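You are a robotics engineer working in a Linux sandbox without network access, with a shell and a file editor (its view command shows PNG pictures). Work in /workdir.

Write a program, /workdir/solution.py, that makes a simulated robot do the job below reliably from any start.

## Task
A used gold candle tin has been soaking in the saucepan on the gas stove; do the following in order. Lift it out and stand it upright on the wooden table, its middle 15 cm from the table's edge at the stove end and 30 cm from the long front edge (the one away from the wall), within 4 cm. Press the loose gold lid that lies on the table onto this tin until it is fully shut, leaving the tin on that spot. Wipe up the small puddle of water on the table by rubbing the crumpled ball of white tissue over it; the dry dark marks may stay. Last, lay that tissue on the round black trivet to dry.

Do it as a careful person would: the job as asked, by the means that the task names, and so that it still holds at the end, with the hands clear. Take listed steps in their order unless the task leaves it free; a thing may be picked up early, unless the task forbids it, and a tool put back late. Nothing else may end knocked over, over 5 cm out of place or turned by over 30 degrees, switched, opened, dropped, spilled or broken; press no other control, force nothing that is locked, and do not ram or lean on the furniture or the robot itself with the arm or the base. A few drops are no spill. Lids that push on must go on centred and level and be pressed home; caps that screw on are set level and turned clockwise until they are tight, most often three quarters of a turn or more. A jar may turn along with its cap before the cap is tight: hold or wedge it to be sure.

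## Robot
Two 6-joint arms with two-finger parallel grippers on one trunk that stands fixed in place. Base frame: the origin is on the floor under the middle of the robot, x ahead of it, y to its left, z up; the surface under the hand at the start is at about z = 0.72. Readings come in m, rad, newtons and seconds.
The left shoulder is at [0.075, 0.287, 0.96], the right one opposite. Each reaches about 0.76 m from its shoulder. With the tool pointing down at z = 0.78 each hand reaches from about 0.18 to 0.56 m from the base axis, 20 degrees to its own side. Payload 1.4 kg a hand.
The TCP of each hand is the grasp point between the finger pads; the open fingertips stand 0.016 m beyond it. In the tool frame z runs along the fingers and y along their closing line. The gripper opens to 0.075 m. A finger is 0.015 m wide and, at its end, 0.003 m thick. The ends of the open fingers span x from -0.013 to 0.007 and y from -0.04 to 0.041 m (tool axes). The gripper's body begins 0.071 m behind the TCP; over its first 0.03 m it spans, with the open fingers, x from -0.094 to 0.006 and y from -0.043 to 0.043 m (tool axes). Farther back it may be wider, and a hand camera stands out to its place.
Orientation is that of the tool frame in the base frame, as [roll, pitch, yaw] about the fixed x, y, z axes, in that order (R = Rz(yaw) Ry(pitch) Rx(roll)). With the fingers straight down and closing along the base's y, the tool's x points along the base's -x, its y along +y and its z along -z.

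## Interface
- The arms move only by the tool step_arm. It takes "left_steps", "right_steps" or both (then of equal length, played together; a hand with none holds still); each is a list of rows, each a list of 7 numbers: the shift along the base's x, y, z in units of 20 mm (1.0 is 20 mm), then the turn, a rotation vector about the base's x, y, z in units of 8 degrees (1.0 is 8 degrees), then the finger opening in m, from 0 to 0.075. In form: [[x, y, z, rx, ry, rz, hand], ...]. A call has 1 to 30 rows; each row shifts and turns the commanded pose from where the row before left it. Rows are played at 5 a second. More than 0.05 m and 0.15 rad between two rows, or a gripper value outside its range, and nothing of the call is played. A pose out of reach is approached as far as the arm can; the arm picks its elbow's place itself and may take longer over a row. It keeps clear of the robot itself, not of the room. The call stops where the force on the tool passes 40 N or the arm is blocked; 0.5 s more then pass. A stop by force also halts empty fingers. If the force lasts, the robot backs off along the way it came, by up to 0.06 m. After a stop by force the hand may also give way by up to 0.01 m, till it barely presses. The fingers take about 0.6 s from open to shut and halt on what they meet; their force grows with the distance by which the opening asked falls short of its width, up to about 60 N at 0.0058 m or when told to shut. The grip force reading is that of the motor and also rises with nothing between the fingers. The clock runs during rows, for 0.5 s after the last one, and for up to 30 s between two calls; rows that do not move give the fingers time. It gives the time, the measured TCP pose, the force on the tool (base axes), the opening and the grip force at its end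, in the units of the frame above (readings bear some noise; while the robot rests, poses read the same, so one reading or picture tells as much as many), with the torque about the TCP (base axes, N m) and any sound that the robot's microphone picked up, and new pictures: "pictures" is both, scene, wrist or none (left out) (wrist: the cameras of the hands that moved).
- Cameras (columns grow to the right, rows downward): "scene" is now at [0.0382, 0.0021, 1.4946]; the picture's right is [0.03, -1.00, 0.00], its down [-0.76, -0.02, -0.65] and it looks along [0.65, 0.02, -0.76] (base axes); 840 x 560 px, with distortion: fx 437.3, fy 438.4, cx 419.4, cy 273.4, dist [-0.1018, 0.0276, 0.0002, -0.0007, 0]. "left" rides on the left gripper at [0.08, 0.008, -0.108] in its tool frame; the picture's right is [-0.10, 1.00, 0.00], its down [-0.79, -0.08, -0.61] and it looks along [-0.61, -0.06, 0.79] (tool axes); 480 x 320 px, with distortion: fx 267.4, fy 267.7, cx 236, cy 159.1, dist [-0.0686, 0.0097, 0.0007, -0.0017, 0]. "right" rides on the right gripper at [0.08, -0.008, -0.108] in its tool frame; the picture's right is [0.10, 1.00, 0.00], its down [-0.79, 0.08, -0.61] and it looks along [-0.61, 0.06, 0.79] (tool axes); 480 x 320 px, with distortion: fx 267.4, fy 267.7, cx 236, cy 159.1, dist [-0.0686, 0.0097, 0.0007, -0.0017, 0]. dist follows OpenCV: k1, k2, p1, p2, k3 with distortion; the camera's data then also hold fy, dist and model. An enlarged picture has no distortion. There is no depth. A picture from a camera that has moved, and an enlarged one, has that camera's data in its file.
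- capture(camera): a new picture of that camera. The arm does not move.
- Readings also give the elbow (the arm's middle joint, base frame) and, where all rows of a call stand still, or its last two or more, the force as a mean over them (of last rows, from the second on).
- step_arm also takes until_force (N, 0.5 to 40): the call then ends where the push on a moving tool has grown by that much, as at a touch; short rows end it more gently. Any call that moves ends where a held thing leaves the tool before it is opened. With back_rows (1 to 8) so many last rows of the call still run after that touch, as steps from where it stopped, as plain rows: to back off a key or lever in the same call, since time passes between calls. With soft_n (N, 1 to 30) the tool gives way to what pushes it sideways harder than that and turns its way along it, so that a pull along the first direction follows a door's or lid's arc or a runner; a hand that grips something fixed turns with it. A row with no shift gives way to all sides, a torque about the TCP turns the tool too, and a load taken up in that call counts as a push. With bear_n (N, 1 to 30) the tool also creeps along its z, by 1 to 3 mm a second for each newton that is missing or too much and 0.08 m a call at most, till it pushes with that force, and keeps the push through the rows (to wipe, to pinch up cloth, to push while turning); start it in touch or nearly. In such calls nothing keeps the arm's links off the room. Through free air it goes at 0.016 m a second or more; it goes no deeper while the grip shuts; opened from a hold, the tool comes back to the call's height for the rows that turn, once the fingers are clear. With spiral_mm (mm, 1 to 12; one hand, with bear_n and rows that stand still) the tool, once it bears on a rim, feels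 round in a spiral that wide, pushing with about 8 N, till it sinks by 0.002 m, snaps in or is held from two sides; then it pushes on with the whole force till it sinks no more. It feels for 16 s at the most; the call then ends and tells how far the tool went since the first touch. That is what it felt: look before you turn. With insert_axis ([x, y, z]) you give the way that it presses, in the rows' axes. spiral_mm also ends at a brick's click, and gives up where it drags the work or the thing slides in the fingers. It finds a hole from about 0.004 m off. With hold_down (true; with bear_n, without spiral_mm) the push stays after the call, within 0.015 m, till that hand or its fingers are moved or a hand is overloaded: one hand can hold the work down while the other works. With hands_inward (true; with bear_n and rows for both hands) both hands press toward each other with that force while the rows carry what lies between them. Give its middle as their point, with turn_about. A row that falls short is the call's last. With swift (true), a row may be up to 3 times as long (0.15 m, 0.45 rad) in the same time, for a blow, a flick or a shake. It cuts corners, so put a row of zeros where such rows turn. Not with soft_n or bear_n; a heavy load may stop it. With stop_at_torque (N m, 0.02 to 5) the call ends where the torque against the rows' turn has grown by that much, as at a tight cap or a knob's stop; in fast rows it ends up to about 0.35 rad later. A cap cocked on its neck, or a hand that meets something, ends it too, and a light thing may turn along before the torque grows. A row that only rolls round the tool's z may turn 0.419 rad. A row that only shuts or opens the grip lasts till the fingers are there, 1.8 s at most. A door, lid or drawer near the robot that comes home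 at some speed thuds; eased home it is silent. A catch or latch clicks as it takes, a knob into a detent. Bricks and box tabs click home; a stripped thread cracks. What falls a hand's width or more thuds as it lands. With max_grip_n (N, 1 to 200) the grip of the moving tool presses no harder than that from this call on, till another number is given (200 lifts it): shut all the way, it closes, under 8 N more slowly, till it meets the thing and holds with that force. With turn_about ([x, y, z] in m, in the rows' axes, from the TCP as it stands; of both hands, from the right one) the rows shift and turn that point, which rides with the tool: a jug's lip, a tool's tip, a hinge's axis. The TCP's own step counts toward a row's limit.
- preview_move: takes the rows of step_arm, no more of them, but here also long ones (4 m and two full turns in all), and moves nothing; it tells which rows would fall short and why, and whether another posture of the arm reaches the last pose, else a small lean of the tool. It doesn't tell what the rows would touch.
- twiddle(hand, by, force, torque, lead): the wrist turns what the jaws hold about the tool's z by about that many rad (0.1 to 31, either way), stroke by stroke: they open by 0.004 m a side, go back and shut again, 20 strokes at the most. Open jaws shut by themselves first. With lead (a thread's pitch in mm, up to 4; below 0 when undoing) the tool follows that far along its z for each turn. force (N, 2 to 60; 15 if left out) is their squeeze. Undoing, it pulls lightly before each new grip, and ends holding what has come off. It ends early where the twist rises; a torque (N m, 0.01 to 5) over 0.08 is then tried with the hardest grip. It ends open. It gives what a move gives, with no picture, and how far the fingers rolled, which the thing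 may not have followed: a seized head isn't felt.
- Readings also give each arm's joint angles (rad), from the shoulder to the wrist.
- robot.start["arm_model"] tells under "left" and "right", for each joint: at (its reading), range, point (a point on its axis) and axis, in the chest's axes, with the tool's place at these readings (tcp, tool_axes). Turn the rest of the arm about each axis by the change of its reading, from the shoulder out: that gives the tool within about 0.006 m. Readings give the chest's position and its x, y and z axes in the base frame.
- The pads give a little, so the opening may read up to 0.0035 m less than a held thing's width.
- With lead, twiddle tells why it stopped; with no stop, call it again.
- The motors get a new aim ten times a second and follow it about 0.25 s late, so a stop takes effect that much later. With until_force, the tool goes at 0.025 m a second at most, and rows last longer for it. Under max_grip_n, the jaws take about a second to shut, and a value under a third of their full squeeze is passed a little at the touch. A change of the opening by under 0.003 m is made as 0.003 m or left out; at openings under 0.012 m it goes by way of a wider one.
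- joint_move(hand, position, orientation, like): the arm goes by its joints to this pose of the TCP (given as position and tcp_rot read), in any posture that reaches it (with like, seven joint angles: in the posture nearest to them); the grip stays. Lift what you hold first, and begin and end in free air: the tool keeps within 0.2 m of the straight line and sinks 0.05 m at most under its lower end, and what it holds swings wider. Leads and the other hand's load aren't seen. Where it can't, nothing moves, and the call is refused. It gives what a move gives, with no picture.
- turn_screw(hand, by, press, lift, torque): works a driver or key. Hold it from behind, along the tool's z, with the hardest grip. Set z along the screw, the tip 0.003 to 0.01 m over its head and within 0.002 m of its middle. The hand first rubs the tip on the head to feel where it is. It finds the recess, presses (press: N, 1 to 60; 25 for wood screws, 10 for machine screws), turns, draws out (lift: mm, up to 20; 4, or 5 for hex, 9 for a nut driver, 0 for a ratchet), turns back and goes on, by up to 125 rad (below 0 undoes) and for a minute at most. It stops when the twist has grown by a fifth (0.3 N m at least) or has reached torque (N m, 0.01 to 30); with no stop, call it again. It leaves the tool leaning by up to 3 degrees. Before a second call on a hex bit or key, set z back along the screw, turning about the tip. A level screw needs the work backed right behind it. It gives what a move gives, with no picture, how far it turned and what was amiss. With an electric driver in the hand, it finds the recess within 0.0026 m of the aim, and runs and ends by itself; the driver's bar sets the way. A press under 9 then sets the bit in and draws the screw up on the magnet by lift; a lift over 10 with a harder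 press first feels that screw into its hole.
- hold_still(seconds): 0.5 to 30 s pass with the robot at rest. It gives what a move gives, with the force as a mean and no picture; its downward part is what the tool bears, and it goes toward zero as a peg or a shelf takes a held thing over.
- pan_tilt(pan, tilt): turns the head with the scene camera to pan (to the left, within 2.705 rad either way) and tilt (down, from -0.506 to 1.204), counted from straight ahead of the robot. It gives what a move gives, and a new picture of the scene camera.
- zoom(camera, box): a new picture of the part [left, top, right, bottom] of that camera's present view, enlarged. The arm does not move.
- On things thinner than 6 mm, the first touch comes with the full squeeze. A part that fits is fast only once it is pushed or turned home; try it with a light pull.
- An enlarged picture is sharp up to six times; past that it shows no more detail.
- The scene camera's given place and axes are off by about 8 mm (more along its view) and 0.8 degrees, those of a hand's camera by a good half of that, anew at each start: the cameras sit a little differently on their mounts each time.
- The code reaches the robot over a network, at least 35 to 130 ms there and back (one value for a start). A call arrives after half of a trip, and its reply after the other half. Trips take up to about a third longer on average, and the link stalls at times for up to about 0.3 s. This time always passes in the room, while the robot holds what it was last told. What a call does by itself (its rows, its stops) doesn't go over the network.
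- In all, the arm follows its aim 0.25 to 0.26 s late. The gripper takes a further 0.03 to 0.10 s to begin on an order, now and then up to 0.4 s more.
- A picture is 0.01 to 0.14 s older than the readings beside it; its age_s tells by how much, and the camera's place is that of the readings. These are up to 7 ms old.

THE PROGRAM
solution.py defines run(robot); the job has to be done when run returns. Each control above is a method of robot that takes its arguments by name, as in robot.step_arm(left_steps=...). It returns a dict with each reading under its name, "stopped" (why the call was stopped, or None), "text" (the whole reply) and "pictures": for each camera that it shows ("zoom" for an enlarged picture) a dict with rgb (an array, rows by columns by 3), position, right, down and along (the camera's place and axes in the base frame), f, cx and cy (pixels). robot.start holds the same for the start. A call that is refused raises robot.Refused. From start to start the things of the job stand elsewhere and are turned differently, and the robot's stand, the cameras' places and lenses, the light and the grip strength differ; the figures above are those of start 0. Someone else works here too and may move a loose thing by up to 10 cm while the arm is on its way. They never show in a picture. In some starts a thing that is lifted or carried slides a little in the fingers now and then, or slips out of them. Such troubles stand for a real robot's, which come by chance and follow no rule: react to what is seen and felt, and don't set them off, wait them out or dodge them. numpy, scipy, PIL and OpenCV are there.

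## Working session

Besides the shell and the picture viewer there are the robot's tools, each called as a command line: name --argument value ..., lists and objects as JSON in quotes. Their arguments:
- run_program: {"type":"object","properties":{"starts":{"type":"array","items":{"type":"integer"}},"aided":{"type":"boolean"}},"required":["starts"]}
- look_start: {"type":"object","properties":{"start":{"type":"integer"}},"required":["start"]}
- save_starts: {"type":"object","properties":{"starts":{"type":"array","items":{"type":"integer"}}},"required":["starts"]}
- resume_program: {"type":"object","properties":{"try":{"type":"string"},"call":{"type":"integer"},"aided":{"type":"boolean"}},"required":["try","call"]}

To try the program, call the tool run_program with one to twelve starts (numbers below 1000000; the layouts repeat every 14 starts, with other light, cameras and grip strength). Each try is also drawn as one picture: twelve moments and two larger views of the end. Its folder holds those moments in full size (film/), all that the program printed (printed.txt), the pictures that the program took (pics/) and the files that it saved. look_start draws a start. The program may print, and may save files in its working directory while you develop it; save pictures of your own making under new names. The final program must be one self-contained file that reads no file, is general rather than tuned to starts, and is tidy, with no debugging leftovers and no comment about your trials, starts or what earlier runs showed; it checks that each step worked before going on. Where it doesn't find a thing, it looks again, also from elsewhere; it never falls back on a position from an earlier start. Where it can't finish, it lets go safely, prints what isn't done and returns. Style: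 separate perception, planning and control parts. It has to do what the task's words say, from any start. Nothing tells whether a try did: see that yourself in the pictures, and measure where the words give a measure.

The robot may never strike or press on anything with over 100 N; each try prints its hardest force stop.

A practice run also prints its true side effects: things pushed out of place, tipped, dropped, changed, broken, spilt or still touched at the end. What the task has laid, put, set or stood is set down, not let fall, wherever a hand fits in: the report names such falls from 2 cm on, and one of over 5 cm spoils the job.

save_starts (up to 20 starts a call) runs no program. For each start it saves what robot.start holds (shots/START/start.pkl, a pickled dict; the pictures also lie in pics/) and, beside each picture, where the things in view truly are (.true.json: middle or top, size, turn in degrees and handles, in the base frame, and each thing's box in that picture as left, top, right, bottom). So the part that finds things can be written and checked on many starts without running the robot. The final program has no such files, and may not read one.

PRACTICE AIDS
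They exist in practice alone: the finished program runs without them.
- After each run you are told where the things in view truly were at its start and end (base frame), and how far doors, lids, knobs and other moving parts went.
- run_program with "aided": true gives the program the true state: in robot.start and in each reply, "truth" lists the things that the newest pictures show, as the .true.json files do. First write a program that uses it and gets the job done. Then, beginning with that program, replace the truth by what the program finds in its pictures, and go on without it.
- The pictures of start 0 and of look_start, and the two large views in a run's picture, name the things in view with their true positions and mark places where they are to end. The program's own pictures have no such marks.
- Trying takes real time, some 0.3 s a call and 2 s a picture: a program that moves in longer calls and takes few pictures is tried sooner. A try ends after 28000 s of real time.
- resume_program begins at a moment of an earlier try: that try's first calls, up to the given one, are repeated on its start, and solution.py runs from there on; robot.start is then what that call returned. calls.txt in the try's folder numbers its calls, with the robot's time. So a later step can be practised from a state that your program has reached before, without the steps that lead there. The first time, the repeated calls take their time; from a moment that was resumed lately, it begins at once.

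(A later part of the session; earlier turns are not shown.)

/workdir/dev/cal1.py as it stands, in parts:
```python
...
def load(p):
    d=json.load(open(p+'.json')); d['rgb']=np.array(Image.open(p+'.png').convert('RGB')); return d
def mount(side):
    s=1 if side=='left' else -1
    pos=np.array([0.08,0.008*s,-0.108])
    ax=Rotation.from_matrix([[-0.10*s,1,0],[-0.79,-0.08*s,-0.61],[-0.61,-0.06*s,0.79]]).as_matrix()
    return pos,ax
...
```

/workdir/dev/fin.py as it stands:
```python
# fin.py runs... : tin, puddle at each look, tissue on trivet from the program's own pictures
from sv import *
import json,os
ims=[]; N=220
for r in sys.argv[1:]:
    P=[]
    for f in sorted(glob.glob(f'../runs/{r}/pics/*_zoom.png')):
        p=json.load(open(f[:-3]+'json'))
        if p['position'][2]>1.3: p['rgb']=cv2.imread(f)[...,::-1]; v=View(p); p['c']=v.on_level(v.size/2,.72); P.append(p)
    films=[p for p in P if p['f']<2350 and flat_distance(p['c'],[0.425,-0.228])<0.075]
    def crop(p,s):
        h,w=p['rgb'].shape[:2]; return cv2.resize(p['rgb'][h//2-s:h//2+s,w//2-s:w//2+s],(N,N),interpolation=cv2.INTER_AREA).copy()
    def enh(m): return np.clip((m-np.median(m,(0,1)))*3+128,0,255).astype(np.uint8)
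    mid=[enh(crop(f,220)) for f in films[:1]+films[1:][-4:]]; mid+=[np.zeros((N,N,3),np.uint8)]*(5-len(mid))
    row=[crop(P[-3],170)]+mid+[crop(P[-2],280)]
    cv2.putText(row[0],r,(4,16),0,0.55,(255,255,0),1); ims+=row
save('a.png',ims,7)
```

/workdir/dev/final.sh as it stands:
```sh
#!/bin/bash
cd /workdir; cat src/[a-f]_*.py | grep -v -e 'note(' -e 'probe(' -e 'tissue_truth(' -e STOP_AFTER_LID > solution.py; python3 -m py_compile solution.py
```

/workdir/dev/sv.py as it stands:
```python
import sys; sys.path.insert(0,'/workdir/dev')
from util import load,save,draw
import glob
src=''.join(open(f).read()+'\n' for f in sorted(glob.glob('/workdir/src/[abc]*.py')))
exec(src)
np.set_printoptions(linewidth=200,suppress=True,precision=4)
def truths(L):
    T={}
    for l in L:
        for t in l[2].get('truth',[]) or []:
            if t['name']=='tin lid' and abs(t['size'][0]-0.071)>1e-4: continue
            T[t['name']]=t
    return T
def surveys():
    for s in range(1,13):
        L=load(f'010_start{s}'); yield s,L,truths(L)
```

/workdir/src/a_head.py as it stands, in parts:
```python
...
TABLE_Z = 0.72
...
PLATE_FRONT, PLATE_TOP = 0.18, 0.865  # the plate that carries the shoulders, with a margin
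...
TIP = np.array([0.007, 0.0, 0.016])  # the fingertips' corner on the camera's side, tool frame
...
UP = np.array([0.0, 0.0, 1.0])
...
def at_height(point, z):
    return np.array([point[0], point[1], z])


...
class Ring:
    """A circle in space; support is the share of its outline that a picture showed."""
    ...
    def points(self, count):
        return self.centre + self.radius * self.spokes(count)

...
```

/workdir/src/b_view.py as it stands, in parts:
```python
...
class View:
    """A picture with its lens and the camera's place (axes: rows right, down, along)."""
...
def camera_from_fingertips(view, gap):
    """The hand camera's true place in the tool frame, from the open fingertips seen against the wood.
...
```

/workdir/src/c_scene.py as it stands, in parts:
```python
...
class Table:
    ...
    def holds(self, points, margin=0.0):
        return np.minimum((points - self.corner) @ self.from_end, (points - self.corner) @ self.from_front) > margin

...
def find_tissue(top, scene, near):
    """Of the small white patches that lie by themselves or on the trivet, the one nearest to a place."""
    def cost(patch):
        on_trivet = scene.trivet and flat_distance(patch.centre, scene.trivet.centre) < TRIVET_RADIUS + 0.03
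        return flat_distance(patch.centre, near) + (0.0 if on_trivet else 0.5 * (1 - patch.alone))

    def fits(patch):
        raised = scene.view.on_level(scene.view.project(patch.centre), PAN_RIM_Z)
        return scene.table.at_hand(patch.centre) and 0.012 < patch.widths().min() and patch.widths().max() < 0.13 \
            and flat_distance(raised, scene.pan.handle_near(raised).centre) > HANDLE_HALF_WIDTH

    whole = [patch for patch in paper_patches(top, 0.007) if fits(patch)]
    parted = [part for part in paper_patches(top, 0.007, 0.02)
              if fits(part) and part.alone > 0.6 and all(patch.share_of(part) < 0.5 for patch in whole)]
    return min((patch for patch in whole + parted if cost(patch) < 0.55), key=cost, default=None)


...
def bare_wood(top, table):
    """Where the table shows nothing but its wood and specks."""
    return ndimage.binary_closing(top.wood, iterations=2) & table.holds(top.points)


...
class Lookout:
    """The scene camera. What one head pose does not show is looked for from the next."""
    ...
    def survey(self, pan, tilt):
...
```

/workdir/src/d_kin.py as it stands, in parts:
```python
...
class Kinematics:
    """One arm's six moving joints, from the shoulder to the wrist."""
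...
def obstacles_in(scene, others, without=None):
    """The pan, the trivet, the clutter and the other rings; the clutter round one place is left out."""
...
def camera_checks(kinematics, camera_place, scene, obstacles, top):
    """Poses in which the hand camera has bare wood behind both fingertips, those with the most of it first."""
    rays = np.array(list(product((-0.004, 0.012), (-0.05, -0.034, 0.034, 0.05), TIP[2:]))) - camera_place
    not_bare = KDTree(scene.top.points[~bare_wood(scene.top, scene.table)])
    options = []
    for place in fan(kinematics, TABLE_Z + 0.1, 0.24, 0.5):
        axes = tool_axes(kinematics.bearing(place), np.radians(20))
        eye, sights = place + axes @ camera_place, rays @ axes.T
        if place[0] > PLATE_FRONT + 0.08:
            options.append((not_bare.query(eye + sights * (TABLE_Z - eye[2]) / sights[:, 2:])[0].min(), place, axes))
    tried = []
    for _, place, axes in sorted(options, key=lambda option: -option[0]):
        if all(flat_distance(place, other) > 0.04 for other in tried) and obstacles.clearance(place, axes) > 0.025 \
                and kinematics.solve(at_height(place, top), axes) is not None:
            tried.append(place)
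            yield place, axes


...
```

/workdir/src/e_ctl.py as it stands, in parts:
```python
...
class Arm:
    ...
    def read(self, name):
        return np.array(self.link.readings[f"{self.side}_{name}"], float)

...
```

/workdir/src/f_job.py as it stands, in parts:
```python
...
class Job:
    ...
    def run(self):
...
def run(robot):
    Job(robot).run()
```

```bash
cd /workdir; sed -i 's/part.alone > 0.6 /part.alone > 0.65 /' src/c_scene.py; dev/final.sh; cat > dev/cal4.py <<'EOF'
import sys,pickle,glob,time
sys.path.insert(0,'/workdir/dev')
from cal1 import *
from types import SimpleNamespace
from multiprocessing import Pool
cases=pickle.load(open('/workdir/dev/calcases.pkl','rb'))
d=[];ch=0
for j,st,side,old in cases:
    v=View(load(j[:-5]),*mount(side)); r=camera_from_fingertips(v,0.075)
    if (r is None)!=(old is None): print(j[14:],side,old,r if r is None else r-v.position)
    elif r is not None: d.append(r-v.position-old)
d=np.array(d)*1e3; print(len(d),d.mean(0),d.std(0),abs(d).max(0))
st=pickle.load(open('/workdir/shots/127/start.pkl','rb'))
K={s:Kinematics(st['arm_model'][s],np.array(st['chest position'])) for s in ('left','right')}
def one(run):
    cur=[None]; L=Lookout(SimpleNamespace(call=lambda *a,**k:{'pictures':{'scene':cur[0]}}))
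    js=sorted(glob.glob(f'{run}/pics/*_scene.json'))[1:]
    out=[run[14:]]
    for j,side,top in ((js[0],'left',0.909),(js[2],'right',0.845)):
        cur[0]=load(j[:-5]); L.survey(0,0); s=L.scene
        rings=[Ring(at_height(s.table.spot,0.774),UP,0.033)] if side=='right' else []
        nb=KDTree(s.top.points[~bare_wood(s.top,s.table)])
        cam=mount(side)[0]; rays=np.array(list(product((-0.004, 0.012), (-0.05, -0.034, 0.034, 0.05), TIP[2:]))) - cam
        t0=time.process_time()
        for place,axes in islice(camera_checks(K[side],cam,s,obstacles_in(s,rings),top),2):
            eye, sights = place + axes @ cam, rays @ axes.T
            m=nb.query(eye + sights * (TABLE_Z - eye[2]) / sights[:, 2:])[0].min()
            out.append(f'{place[0]:.2f},{place[1]:.2f}:{m*1e3:.0f}')
        out.append(f'{time.process_time()-t0:.1f}s |')
    return ' '.join(out)
runs,_=pickle.load(open('/workdir/dev/pud2.pkl','rb'))
by={}
for k,v in runs.items(): by[k%14]=v
with Pool(2) as P: print('\n'.join(P.map(one,list(by.values())+[runs[102],runs[69]])))
EOF
python3 dev/cal4.py
```

```text
042_start67/pics/051_zoom.json right None [-0.00322388  0.00100373  0.00832836]
047_start73/pics/051_zoom.json right [-0.00372709  0.00386653  0.00049402] None
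053_start87/pics/065_zoom.json right [-0.00109491  0.00320289 -0.00392297] None
054_start102/pics/052_zoom.json right None [-0.00449786 -0.00071721  0.01051617]
170 [-0.01305423  0.00679225  0.03620292] [0.06306229 0.03891744 0.12240145] [0.33879749 0.28879157 0.73381465]
071_start125 0.28,0.75:212 0.30,0.71:170 0.2s | 0.28,-0.75:109 0.30,-0.71:67 0.2s |
065_start112 0.28,0.75:212 0.30,0.71:170 0.1s | 0.28,-0.75:109 0.30,-0.71:67 0.2s |
074_start128 0.28,0.75:212 0.30,0.71:170 0.2s | 0.28,-0.75:109 0.30,-0.71:67 0.2s |
074_start129 0.28,0.75:212 0.30,0.71:170 0.2s | 0.28,-0.75:109 0.30,-0.71:67 0.2s |
074_start130 0.28,0.75:212 0.30,0.71:170 0.2s | 0.28,-0.75:109 0.30,-0.71:67 0.2s |
071_start117 0.28,0.75:212 0.30,0.71:170 0.1s | 0.28,-0.75:109 0.30,-0.71:67 0.2s |
059_start106 0.28,0.75:212 0.30,0.71:170 0.1s | 0.28,-0.75:109 0.30,-0.71:67 0.2s |
042_start66 0.28,0.75:212 0.30,0.71:170 0.2s | 0.28,-0.75:109 0.30,-0.71:67 0.2s |
059_start109 0.28,0.75:212 0.30,0.71:170 0.2s | 0.28,-0.75:109 0.30,-0.71:67 0.1s |
054_start110 0.28,0.75:212 0.30,0.71:170 0.1s | 0.28,-0.75:109 0.30,-0.71:67 0.2s |
074_start133 0.28,0.75:212 0.30,0.71:170 0.2s | 0.28,-0.75:109 0.30,-0.71:67 0.2s |
059_start107 0.28,0.75:212 0.30,0.71:170 0.1s | 0.28,-0.75:109 0.30,-0.71:67 0.2s |
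071_start118 0.28,0.75:212 0.30,0.71:170 0.2s | 0.28,-0.75:109 0.30,-0.71:67 0.1s |
071_start127 0.28,0.75:212 0.30,0.71:170 0.2s | 0.28,-0.75:109 0.30,-0.71:67 0.2s |
054_start102 0.28,0.75:212 0.30,0.71:170 0.2s | 0.28,-0.75:109 0.30,-0.71:67 0.1s |
057_start69 0.28,0.75:212 0.30,0.71:170 0.2s | 0.28,-0.75:109 0.30,-0.71:67 0.2s |
```

```bash
cd /workdir; python3 - <<'EOF'
def sub(path, old, new):
    s=open(path).read(); assert s.count(old)==1,(path,old,s.count(old)); open(path,'w').write(s.replace(old,new))
sub('src/d_kin.py','''        if place[0] > PLATE_FRONT + 0.08:
            options.append((not_bare.query(eye + sights * (TABLE_Z - eye[2]) / sights[:, 2:])[0].min(), place, axes))
''','''        behind = eye + sights * (TABLE_Z - eye[2]) / sights[:, 2:]
        if place[0] > PLATE_FRONT + 0.08 and scene.table.holds(behind).all():
            options.append((not_bare.query(behind)[0].min(), place, axes))
''')
EOF
dev/final.sh; python3 dev/cal4.py | tail -16; python3 - <<'EOF'
import pickle,json
cases=pickle.load(open('/workdir/dev/calcases.pkl','rb'))
for c in cases[-45:]:
    if c[2]=='left': d=json.load(open(c[0])); print(c[1],d['position'],d['along'])
EOF
```

```text
071_start125 0.31,-0.02:75 0.32,0.03:68 0.1s | 0.55,-0.36:36 0.53,-0.46:30 0.2s |
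065_start112 0.31,-0.06:81 0.33,-0.00:72 0.1s | 0.46,-0.25:38 0.43,-0.14:31 0.1s |
074_start128 0.32,-0.01:75 0.31,-0.06:72 0.1s | 0.42,-0.11:41 0.30,-0.26:20 0.2s |
074_start129 0.34,-0.09:82 0.36,-0.06:73 0.1s | 0.47,-0.15:35 0.30,-0.29:27 0.1s |
074_start130 0.32,-0.05:80 0.34,0.01:65 0.1s | 0.30,-0.26:43 0.39,-0.35:33 0.1s |
071_start117 0.31,-0.06:81 0.33,-0.00:73 0.1s | 0.43,-0.13:32 0.30,-0.26:32 0.1s |
059_start106 0.31,-0.06:77 0.33,-0.00:68 0.1s | 0.30,-0.26:36 0.43,-0.11:28 0.2s |
042_start66 0.30,-0.04:76 0.32,0.01:71 0.1s | 0.30,-0.25:35 0.42,-0.11:32 0.1s |
059_start109 0.30,-0.04:81 0.32,0.01:71 0.1s | 0.42,-0.11:31 0.30,-0.26:29 0.1s |
054_start110 0.34,0.01:80 0.38,0.06:64 0.1s | 0.29,-0.22:52 0.33,-0.22:37 0.1s |
074_start133 0.31,-0.03:78 0.34,0.01:69 0.1s | 0.30,-0.26:37 0.47,-0.23:34 0.1s |
059_start107 0.32,-0.05:80 0.34,0.01:68 0.1s | 0.30,-0.27:31 0.45,-0.11:28 0.1s |
071_start118 0.30,-0.04:78 0.32,0.01:71 0.1s | 0.46,-0.24:33 0.42,-0.11:33 0.1s |
071_start127 0.33,-0.02:80 0.35,0.02:70 0.1s | 0.29,-0.24:50 0.46,-0.09:34 0.2s |
054_start102 0.31,-0.06:80 0.33,-0.00:67 0.1s | 0.37,-0.36:35 0.46,-0.25:34 0.1s |
057_start69 0.32,-0.07:79 0.34,-0.01:67 0.1s | 0.44,-0.16:33 0.47,-0.12:15 0.2s |
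116 [0.2582, 0.0935, 0.8939] [0.522, -0.6656, -0.5333]
117 [0.264, 0.101, 0.8949] [0.543, -0.6435, -0.5394]
118 [0.2486, 0.1033, 0.8949] [0.5194, -0.6647, -0.5371]
124 [0.2834, 0.0997, 0.8932] [0.5703, -0.6244, -0.5337]
125 [0.2446, 0.1213, 0.8925] [0.5417, -0.649, -0.5341]
127 [0.2736, 0.109, 0.8947] [0.5663, -0.6209, -0.5421]
128 [0.2562, 0.1099, 0.8942] [0.543, -0.6428, -0.5403]
129 [0.2887, 0.0578, 0.8949] [0.5149, -0.6647, -0.5414]
130 [0.2583, 0.0915, 0.8936] [0.5157, -0.6637, -0.5418]
131 [0.2477, 0.1021, 0.894] [0.5182, -0.6645, -0.5385]
132 [0.2663, 0.1002, 0.895] [0.5433, -0.6477, -0.5341]
133 [0.266, 0.1007, 0.8923] [0.5448, -0.6437, -0.5375]
134 [0.2493, 0.1018, 0.8959] [0.5163, -0.6673, -0.5367]
```

```bash
cd /workdir; sed -i 's/obstacles.clearance(place, axes) > 0.025 /obstacles.clearance(place, axes) > 0.035 /' src/d_kin.py; dev/final.sh; python3 dev/cal4.py | tail -16; awk 'length>120' solution.py; python3 -m pyflakes solution.py; md5sum solution.py; cp solution.py dev/final_v4.py.txt; cd dev; python3 fin.py 074_start129 074_start131 074_start132 074_start133 074_start134
```

```text
071_start125 0.31,-0.02:75 0.32,0.03:68 0.1s | 0.55,-0.36:36 0.53,-0.46:30 0.2s |
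065_start112 0.31,-0.06:81 0.33,-0.00:72 0.1s | 0.46,-0.25:38 0.30,-0.27:22 0.2s |
074_start128 0.32,-0.01:75 0.31,-0.06:72 0.1s | 0.41,-0.12:32 0.30,-0.26:20 0.2s |
074_start129 0.34,-0.09:82 0.36,-0.06:73 0.1s | 0.30,-0.29:27 0.38,-0.37:18 0.2s |
074_start130 0.32,-0.05:80 0.34,0.01:65 0.1s | 0.30,-0.26:43 0.39,-0.35:33 0.1s |
071_start117 0.31,-0.06:81 0.33,-0.00:73 0.1s | 0.30,-0.26:32 0.33,-0.16:18 0.2s |
059_start106 0.31,-0.06:77 0.33,-0.00:68 0.1s | 0.30,-0.26:36 0.42,-0.11:23 0.1s |
042_start66 0.30,-0.04:76 0.32,0.01:71 0.1s | 0.30,-0.25:35 0.36,-0.34:28 0.1s |
059_start109 0.30,-0.04:81 0.32,0.01:71 0.1s | 0.30,-0.26:29 0.36,-0.32:19 0.2s |
054_start110 0.34,0.01:80 0.38,0.06:64 0.1s | 0.29,-0.22:52 0.33,-0.22:37 0.1s |
074_start133 0.31,-0.03:78 0.34,0.01:69 0.1s | 0.30,-0.26:37 0.47,-0.23:34 0.1s |
059_start107 0.32,-0.05:80 0.34,0.01:68 0.1s | 0.30,-0.27:31 0.39,-0.33:26 0.1s |
071_start118 0.30,-0.04:78 0.32,0.01:71 0.1s | 0.46,-0.24:33 0.30,-0.26:27 0.1s |
071_start127 0.33,-0.02:80 0.35,0.02:70 0.1s | 0.29,-0.24:50 0.49,-0.21:28 0.1s |
054_start102 0.31,-0.06:80 0.33,-0.00:67 0.1s | 0.37,-0.36:35 0.46,-0.25:34 0.1s |
057_start69 0.32,-0.07:79 0.34,-0.01:67 0.1s | 0.54,-0.42:14 0.51,-0.25:14 0.2s |
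e9c117e4d370f0b755892b67cc2c3a11  solution.py
python3.13: No module named pyflakes
```

View /workdir/dev/a.png

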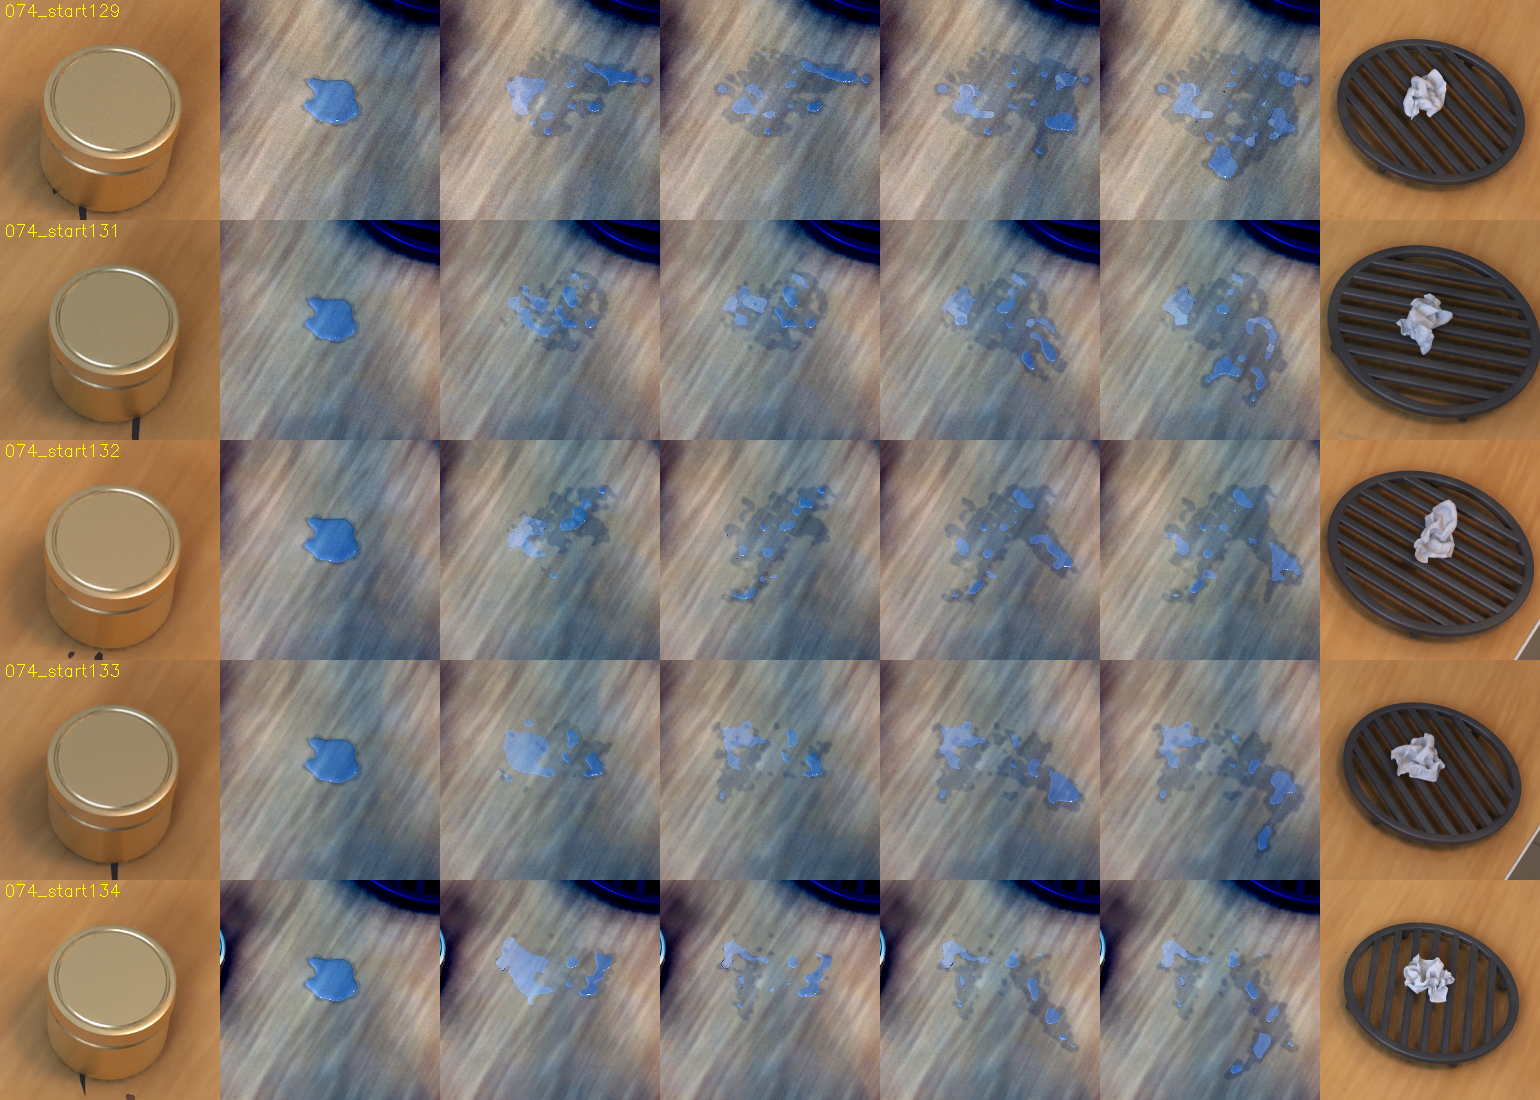

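run_program --starts '[128,130,135,136,137,138]'

```text
start 128: the program ran to its end; ended at 468 s after 242 calls; force stops 0; side effects: none; picture: runs/075_start128/film.png
truly, at the start (base frame, m): used tin middle [0.389, 0.233, 0.775], turned -45.0 degrees; table middle top [0.601, -0.177, 0.72], turned -45.0 degrees; crumpled tissue middle [0.658, -0.157, 0.729], its own corners [[0.613, -0.15, 0.726], [0.663, -0.19, 0.72], [0.699, -0.158, 0.72], [0.656, -0.124, 0.721]], 61% lying open; saucepan middle [0.431, 0.176, 0.785], turned -57.0 degrees; tin lid middle [0.58, -0.042, 0.726], turned -45.0 degrees; trivet middle [0.583, -0.315, 0.729], turned 44.0 degrees; gas knob middle [0.272, 0.213, 0.644], turned to -0.0 degrees (shut 0.0, open -120.0)
truly, at the end (base frame, m): used tin middle [0.445, -0.082, 0.747], turned -81.0 degrees; table middle top [0.601, -0.177, 0.72], turned -45.0 degrees; crumpled tissue middle [0.585, -0.305, 0.746], its own corners [[0.561, -0.291, 0.757], [0.599, -0.306, 0.746], [0.61, -0.326, 0.739], [0.596, -0.297, 0.756]], 23% lying open; trivet top [0.583, -0.315, 0.738], turned 44.0 degrees; saucepan middle [0.431, 0.176, 0.785], turned -57.0 degrees; gas knob middle [0.272, 0.213, 0.644], turned to -0.0 degrees (shut 0.0, open -120.0)
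truly, parts that move: gas knob turns from 0 (shut) to -120 (open) degrees: -0 at the start, -0 to -0 on the way, -0 at the end; lighter button slides from 0 (shut) to 4 (open) mm: -0 at the start, -0 to -0 on the way, -0 at the end; notebook cover turns from 0 (shut) to 178 (open) degrees: -0 at the start, -0 to -0 on the way, -0 at the end; scale tare button slides from 0 (shut) to 1 (open) mm: -0 at the start, -0 to -0 on the way, -0 at the end
The soaked tissue leaves drops and a thin film on 11 square cm

start 130: the program ran to its end; ended at 449 s after 216 calls; force stops 0; side effects: none; picture: runs/075_start130/film.png
truly, at the start (base frame, m): used tin middle [0.389, 0.233, 0.775], turned -45.0 degrees; table middle top [0.601, -0.177, 0.72], turned -45.0 degrees; crumpled tissue middle [0.658, -0.157, 0.729], its own corners [[0.613, -0.15, 0.726], [0.663, -0.19, 0.72], [0.699, -0.158, 0.72], [0.656, -0.124, 0.721]], 61% lying open; trivet top [0.6, -0.442, 0.738], turned -18.0 degrees; saucepan middle [0.431, 0.176, 0.785], turned -57.0 degrees; gas knob middle [0.272, 0.213, 0.644], turned to -0.0 degrees (shut 0.0, open -120.0); tin lid middle [0.58, -0.042, 0.726], turned -45.0 degrees; pen cap middle [0.623, 0.198, 0.724], turned -108.0 degrees; bottle cap middle [0.692, 0.158, 0.772], turned -37.0 degrees; tin lid middle [0.677, 0.226, 0.769], turned -47.0 degrees; fineliner pen middle [0.66, 0.187, 0.724], turned -108.0 degrees; tin lid middle [0.704, 0.103, 0.769], turned -51.0 degrees; oil bottle middle [0.692, 0.158, 0.749], turned -37.0 degrees; candle tin middle [0.677, 0.226, 0.747], turned -47.0 degrees; tin lid middle [0.701, 0.035, 0.751], turned -43.0 degrees; candle tin middle [0.704, 0.103, 0.747], turned -51.0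 degrees
truly, at the end (base frame, m): used tin middle [0.458, -0.087, 0.747], turned -79.0 degrees; table middle top [0.601, -0.177, 0.72], turned -45.0 degrees; crumpled tissue middle [0.613, -0.434, 0.748], its own corners [[0.593, -0.454, 0.744], [0.627, -0.422, 0.747], [0.646, -0.436, 0.74], [0.599, -0.429, 0.759]], 25% lying open; trivet top [0.6, -0.442, 0.738], turned -18.0 degrees; saucepan middle [0.431, 0.176, 0.785], turned -57.0 degrees; gas knob middle [0.272, 0.213, 0.644], turned to -0.0 degrees (shut 0.0, open -120.0)
truly, parts that move: gas knob turns from 0 (shut) to -120 (open) degrees: -0 at the start, -0 to -0 on the way, -0 at the end; lighter button slides from 0 (shut) to 4 (open) mm: -0 at the start, -0 to -0 on the way, -0 at the end; scale power button slides from 0 (shut) to 1 (open) mm: -0 at the start, -0 to -0 on the way, -0 at the end; notebook cover turns from 0 (shut) to 178 (open) degrees: -0 at the start, -0 to -0 on the way, -0 at the end
The soaked tissue leaves drops and a thin film on 14 square cm

start 135: the program ran to its end; ended at 406 s after 191 calls; force stops 0; side effects: none; picture: runs/075_start135/film.png
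truly, at the start (base frame, m): used tin middle [0.389, 0.233, 0.775], turned -45.0 degrees; table middle top [0.601, -0.177, 0.72], turned -45.0 degrees; crumpled tissue middle [0.658, -0.157, 0.729], its own corners [[0.613, -0.15, 0.726], [0.663, -0.19, 0.72], [0.699, -0.158, 0.72], [0.656, -0.124, 0.721]], 61% lying open; trivet top [0.598, -0.319, 0.738], turned 108.0 degrees; saucepan middle [0.431, 0.176, 0.785], turned -57.0 degrees; gas knob middle [0.272, 0.213, 0.644], turned to -0.0 degrees (shut 0.0, open -120.0); tin lid middle [0.58, -0.042, 0.726], turned -45.0 degrees; trivet middle [0.598, -0.319, 0.729], turned 108.0 degrees; pen cap middle [0.623, 0.198, 0.724], turned -108.0 degrees; lighter middle [0.69, -0.062, 0.726], turned -15.0 degrees; tin lid middle [0.677, 0.226, 0.769], turned -47.0 degrees; bottle cap middle [0.692, 0.158, 0.772], turned -37.0 degrees; fineliner pen middle [0.66, 0.187, 0.724], turned -108.0 degrees; candle tin middle [0.677, 0.226, 0.747], turned -47.0 degrees
truly, at the end (base frame, m): used tin middle [0.434, -0.098, 0.747], turned -81.0 degrees; table middle top [0.601, -0.177, 0.72], turned -45.0 degrees; crumpled tissue middle [0.599, -0.315, 0.745], its own corners [[0.575, -0.331, 0.75], [0.614, -0.315, 0.738], [0.622, -0.315, 0.74], [0.591, -0.294, 0.74]], 27% lying open; trivet top [0.598, -0.319, 0.738], turned 108.0 degrees; saucepan middle [0.431, 0.176, 0.785], turned -57.0 degrees; gas knob middle [0.272, 0.213, 0.644], turned to -0.0 degrees (shut 0.0, open -120.0)
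truly, parts that move: gas knob turns from 0 (shut) to -120 (open) degrees: -0 at the start, -0 to -0 on the way, -0 at the end; lighter button slides from 0 (shut) to 4 (open) mm: -0 at the start, -0 to -0 on the way, -0 at the end; notebook cover turns from 0 (shut) to 178 (open) degrees: -0 at the start, -0 to -0 on the way, -0 at the end
The soaked tissue leaves drops and a thin film on 7 square cm

start 136: the program ran to its end; ended at 407 s after 191 calls; force stops 0; side effects: none; picture: runs/075_start136/film.png
truly, at the start (base frame, m): used tin middle [0.389, 0.233, 0.775], turned -45.0 degrees; table middle top [0.601, -0.177, 0.72], turned -45.0 degrees; crumpled tissue middle [0.658, -0.157, 0.729], its own corners [[0.613, -0.15, 0.726], [0.663, -0.19, 0.72], [0.699, -0.158, 0.72], [0.656, -0.124, 0.721]], 61% lying open; trivet top [0.6, -0.356, 0.738], turned -152.0 degrees; saucepan middle [0.431, 0.176, 0.785], turned -57.0 degrees; trivet middle [0.6, -0.356, 0.729], turned -152.0 degrees; gas knob middle [0.272, 0.213, 0.644], turned to -0.0 degrees (shut 0.0, open -120.0); tin lid middle [0.58, -0.042, 0.726], turned -45.0 degrees; pen cap middle [0.623, 0.198, 0.724], turned -108.0 degrees; lighter middle [0.69, -0.062, 0.726], turned -15.0 degrees; bottle cap middle [0.692, 0.158, 0.772], turned -37.0 degrees; tin lid middle [0.677, 0.226, 0.769], turned -47.0 degrees; tin lid middle [0.704, 0.103, 0.769], turned -51.0 degrees; fineliner pen middle [0.66, 0.187, 0.724], turned -108.0 degrees; oil bottle middle [0.692, 0.158, 0.749], turned -37.0 degrees; tin lid middle [0.701, 0.035, 0.751], turned -43.0 degrees
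truly, at the end (base frame, m): used tin middle [0.458, -0.081, 0.747], turned -83.0 degrees; table middle top [0.601, -0.177, 0.72], turned -45.0 degrees; crumpled tissue middle [0.608, -0.349, 0.745], its own corners [[0.582, -0.34, 0.753], [0.602, -0.35, 0.739], [0.625, -0.368, 0.747], [0.601, -0.342, 0.738]], 24% lying open; trivet top [0.6, -0.356, 0.738], turned -152.0 degrees; saucepan middle [0.431, 0.176, 0.785], turned -57.0 degrees; gas knob middle [0.272, 0.213, 0.644], turned to -0.0 degrees (shut 0.0, open -120.0)
truly, parts that move: gas knob turns from 0 (shut) to -120 (open) degrees: -0 at the start, -0 to -0 on the way, -0 at the end; lighter button slides from 0 (shut) to 4 (open) mm: -0 at the start, -0 to -0 on the way, -0 at the end; notebook cover turns from 0 (shut) to 178 (open) degrees: -0 at the start, -0 to -0 on the way, -0 at the end
The soaked tissue leaves drops and a thin film on 26 square cm

start 137: the program ran to its end; ended at 425 s after 210 calls; force stops 0; side effects: none; picture: runs/075_start137/film.png
truly, at the start (base frame, m): used tin middle [0.389, 0.233, 0.775], turned -45.0 degrees; table middle top [0.601, -0.177, 0.72], turned -45.0 degrees; crumpled tissue middle [0.658, -0.157, 0.729], its own corners [[0.613, -0.15, 0.726], [0.663, -0.19, 0.72], [0.699, -0.158, 0.72], [0.656, -0.124, 0.721]], 61% lying open; trivet top [0.574, -0.348, 0.738], turned 13.0 degrees; saucepan middle [0.431, 0.176, 0.785], turned -57.0 degrees; tin lid middle [0.58, -0.042, 0.726], turned -45.0 degrees; trivet middle [0.574, -0.348, 0.729], turned 13.0 degrees; gas knob middle [0.272, 0.213, 0.644], turned to -0.0 degrees (shut 0.0, open -120.0)
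truly, at the end (base frame, m): used tin middle [0.444, -0.085, 0.747], turned -86.0 degrees; table middle top [0.601, -0.177, 0.72], turned -45.0 degrees; crumpled tissue middle [0.603, -0.331, 0.744], its own corners [[0.577, -0.319, 0.749], [0.612, -0.344, 0.739], [0.643, -0.344, 0.742], [0.6, -0.306, 0.746]], 43% lying open; trivet top [0.574, -0.348, 0.738], turned 13.0 degrees; saucepan middle [0.431, 0.176, 0.785], turned -57.0 degrees; trivet middle [0.574, -0.348, 0.729], turned 13.0 degrees; gas knob middle [0.272, 0.213, 0.644], turned to -0.0 degrees (shut 0.0, open -120.0)
truly, parts that move: gas knob turns from 0 (shut) to -120 (open) degrees: -0 at the start, -0 to -0 on the way, -0 at the end; lighter button slides from 0 (shut) to 4 (open) mm: -0 at the start, -0 to -0 on the way, -0 at the end; scale power button slides from 0 (shut) to 1 (open) mm: -0 at the start, -0 to -0 on the way, -0 at the end; notebook cover turns from 0 (shut) to 178 (open) degrees: -0 at the start, -0 to -0 on the way, -0 at the end
The soaked tissue leaves drops and a thin film on 12 square cm

start 138: the program ran to its end; ended at 431 s after 210 calls; force stops 0; side effects: none; picture: runs/075_start138/film.png
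truly, at the start (base frame, m): used tin middle [0.424, 0.269, 0.775], turned -45.0 degrees; table middle top [0.636, -0.141, 0.72], turned -45.0 degrees; crumpled tissue middle [0.694, -0.121, 0.729], its own corners [[0.648, -0.115, 0.726], [0.698, -0.155, 0.72], [0.734, -0.123, 0.72], [0.691, -0.089, 0.721]], 61% lying open; trivet top [0.536, -0.387, 0.738], turned -152.0 degrees; saucepan middle [0.467, 0.212, 0.785], turned -57.0 degrees; gas knob middle [0.308, 0.248, 0.644], turned to -0.0 degrees (shut 0.0, open -120.0); tin lid middle [0.615, -0.007, 0.726], turned -45.0 degrees; pen cap middle [0.659, 0.233, 0.724], turned -108.0 degrees; bottle cap middle [0.727, 0.193, 0.772], turned -37.0 degrees; tin lid middle [0.712, 0.261, 0.769], turned -47.0 degrees; tin lid middle [0.74, 0.139, 0.769], turned -51.0 degrees; fineliner pen middle [0.695, 0.223, 0.724], turned -108.0 degrees; oil bottle middle [0.727, 0.193, 0.749], turned -37.0 degrees; tin lid middle [0.736, 0.071, 0.751], turned -43.0 degrees; candle tin middle [0.712, 0.261, 0.747], turned -47.0 degrees; candle tin middle [0.74, 0.139, 0.747], turned -51.0 degrees
truly, at the end (base frame, m): used tin middle [0.48, -0.065, 0.747], turned -87.0 degrees; table middle top [0.636, -0.141, 0.72], turned -45.0 degrees; crumpled tissue middle [0.541, -0.385, 0.744], its own corners [[0.516, -0.372, 0.747], [0.53, -0.393, 0.739], [0.576, -0.406, 0.742], [0.548, -0.36, 0.743]], 36% lying open; trivet top [0.536, -0.387, 0.738], turned -152.0 degrees; saucepan middle [0.467, 0.212, 0.785], turned -57.0 degrees; trivet middle [0.536, -0.387, 0.729], turned -152.0 degrees; gas knob middle [0.308, 0.248, 0.644], turned to -0.0 degrees (shut 0.0, open -120.0)
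truly, parts that move: gas knob turns from 0 (shut) to -120 (open) degrees: -0 at the start, -0 to -0 on the way, -0 at the end; lighter button slides from 0 (shut) to 4 (open) mm: -0 at the start, -0 to -0 on the way, -0 at the end; scale power button slides from 0 (shut) to 1 (open) mm: -0 at the start, -0 to -0 on the way, -0 at the end; notebook cover turns from 0 (shut) to 178 (open) degrees: -0 at the start, -0 to -0 on the way, -0 at the end
The soaked tissue leaves drops and a thin film on 12 square cm
```

```bash
cd /workdir/dev; python3 fin.py 075_start128 075_start130 075_start135 075_start136 075_start137 075_start138; cat fin.py; ls
```

```text
# fin.py runs... : tin, puddle at each look, tissue on trivet from the program's own pictures
from sv import *
import json,os
ims=[]; N=220
for r in sys.argv[1:]:
    P=[]
    for f in sorted(glob.glob(f'../runs/{r}/pics/*_zoom.png')):
        p=json.load(open(f[:-3]+'json'))
        if p['position'][2]>1.3: p['rgb']=cv2.imread(f)[...,::-1]; v=View(p); p['c']=v.on_level(v.size/2,.72); P.append(p)
    films=[p for p in P if p['f']<2350 and flat_distance(p['c'],[0.425,-0.228])<0.075]
    def crop(p,s):
        h,w=p['rgb'].shape[:2]; return cv2.resize(p['rgb'][h//2-s:h//2+s,w//2-s:w//2+s],(N,N),interpolation=cv2.INTER_AREA).copy()
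    def enh(m): return np.clip((m-np.median(m,(0,1)))*3+128,0,255).astype(np.uint8)
    mid=[enh(crop(f,220)) for f in films[:1]+films[1:][-4:]]; mid+=[np.zeros((N,N,3),np.uint8)]*(5-len(mid))
    row=[crop(P[-3],170)]+mid+[crop(P[-2],280)]
    cv2.putText(row[0],r,(4,16),0,0.55,(255,255,0),1); ims+=row
save('a.png',ims,7)
a.png
allp.py
b.png
base.py
both.py
c.png
cal1.py
cal2.py
cal3.py
cal4.py
calcases.pkl
crop.py
devwrap.py
e1.py
e10.py
e10a.py
e11.py
e2.py
e3.py
e4.py
e5.py
e6.py
e7.py
e8.py
e9.py
fin.py
final.sh
final_8ecc.py.txt
final_v2.py.txt
final_v3.py.txt
final_v4.py.txt
fl.py
j1.py
j2.py
j3.py
j4.py
j5.py
j6.py
j7.py
j8.py
j9.py
jl.py
k1.py
k2.py
k3.py
k4.py
k5.py
k6.py
k7.py
k8.py
k9.py
kin.py
lid.sh
m0.png
m0.py
m1.png
m1.py
m2.png
m2.py
m3.png
m3.py
mk.sh
mont.py
n1.py
n2.py
n3.py
n4.py
n5.py
n6.py
pk.py
pl.py
pud1.py
pud2.pkl
pud2.py
reg1.py
rs.py
show.py
sol_v3.py
src_v3
summ.py
sv.py
t.py
t10.py
t11.py
t12.py
t13.py
t14.py
t15.py
t16.py
t17.py
t18.py
t19.py
t2.py
t3.py
t4.py
t5.py
t6.py
t7.py
t8.py
t9.py
t_plan.py
tis1.py
util.py
w1.py
w10.py
w11.py
w12.py
w13.py
w14.py
w15.py
w16.py
w2.py
w3.py
w4.py
w5.py
w6.py
w7.py
w8.py
w8b.py
w9.py
wbase.py
wet.py
```

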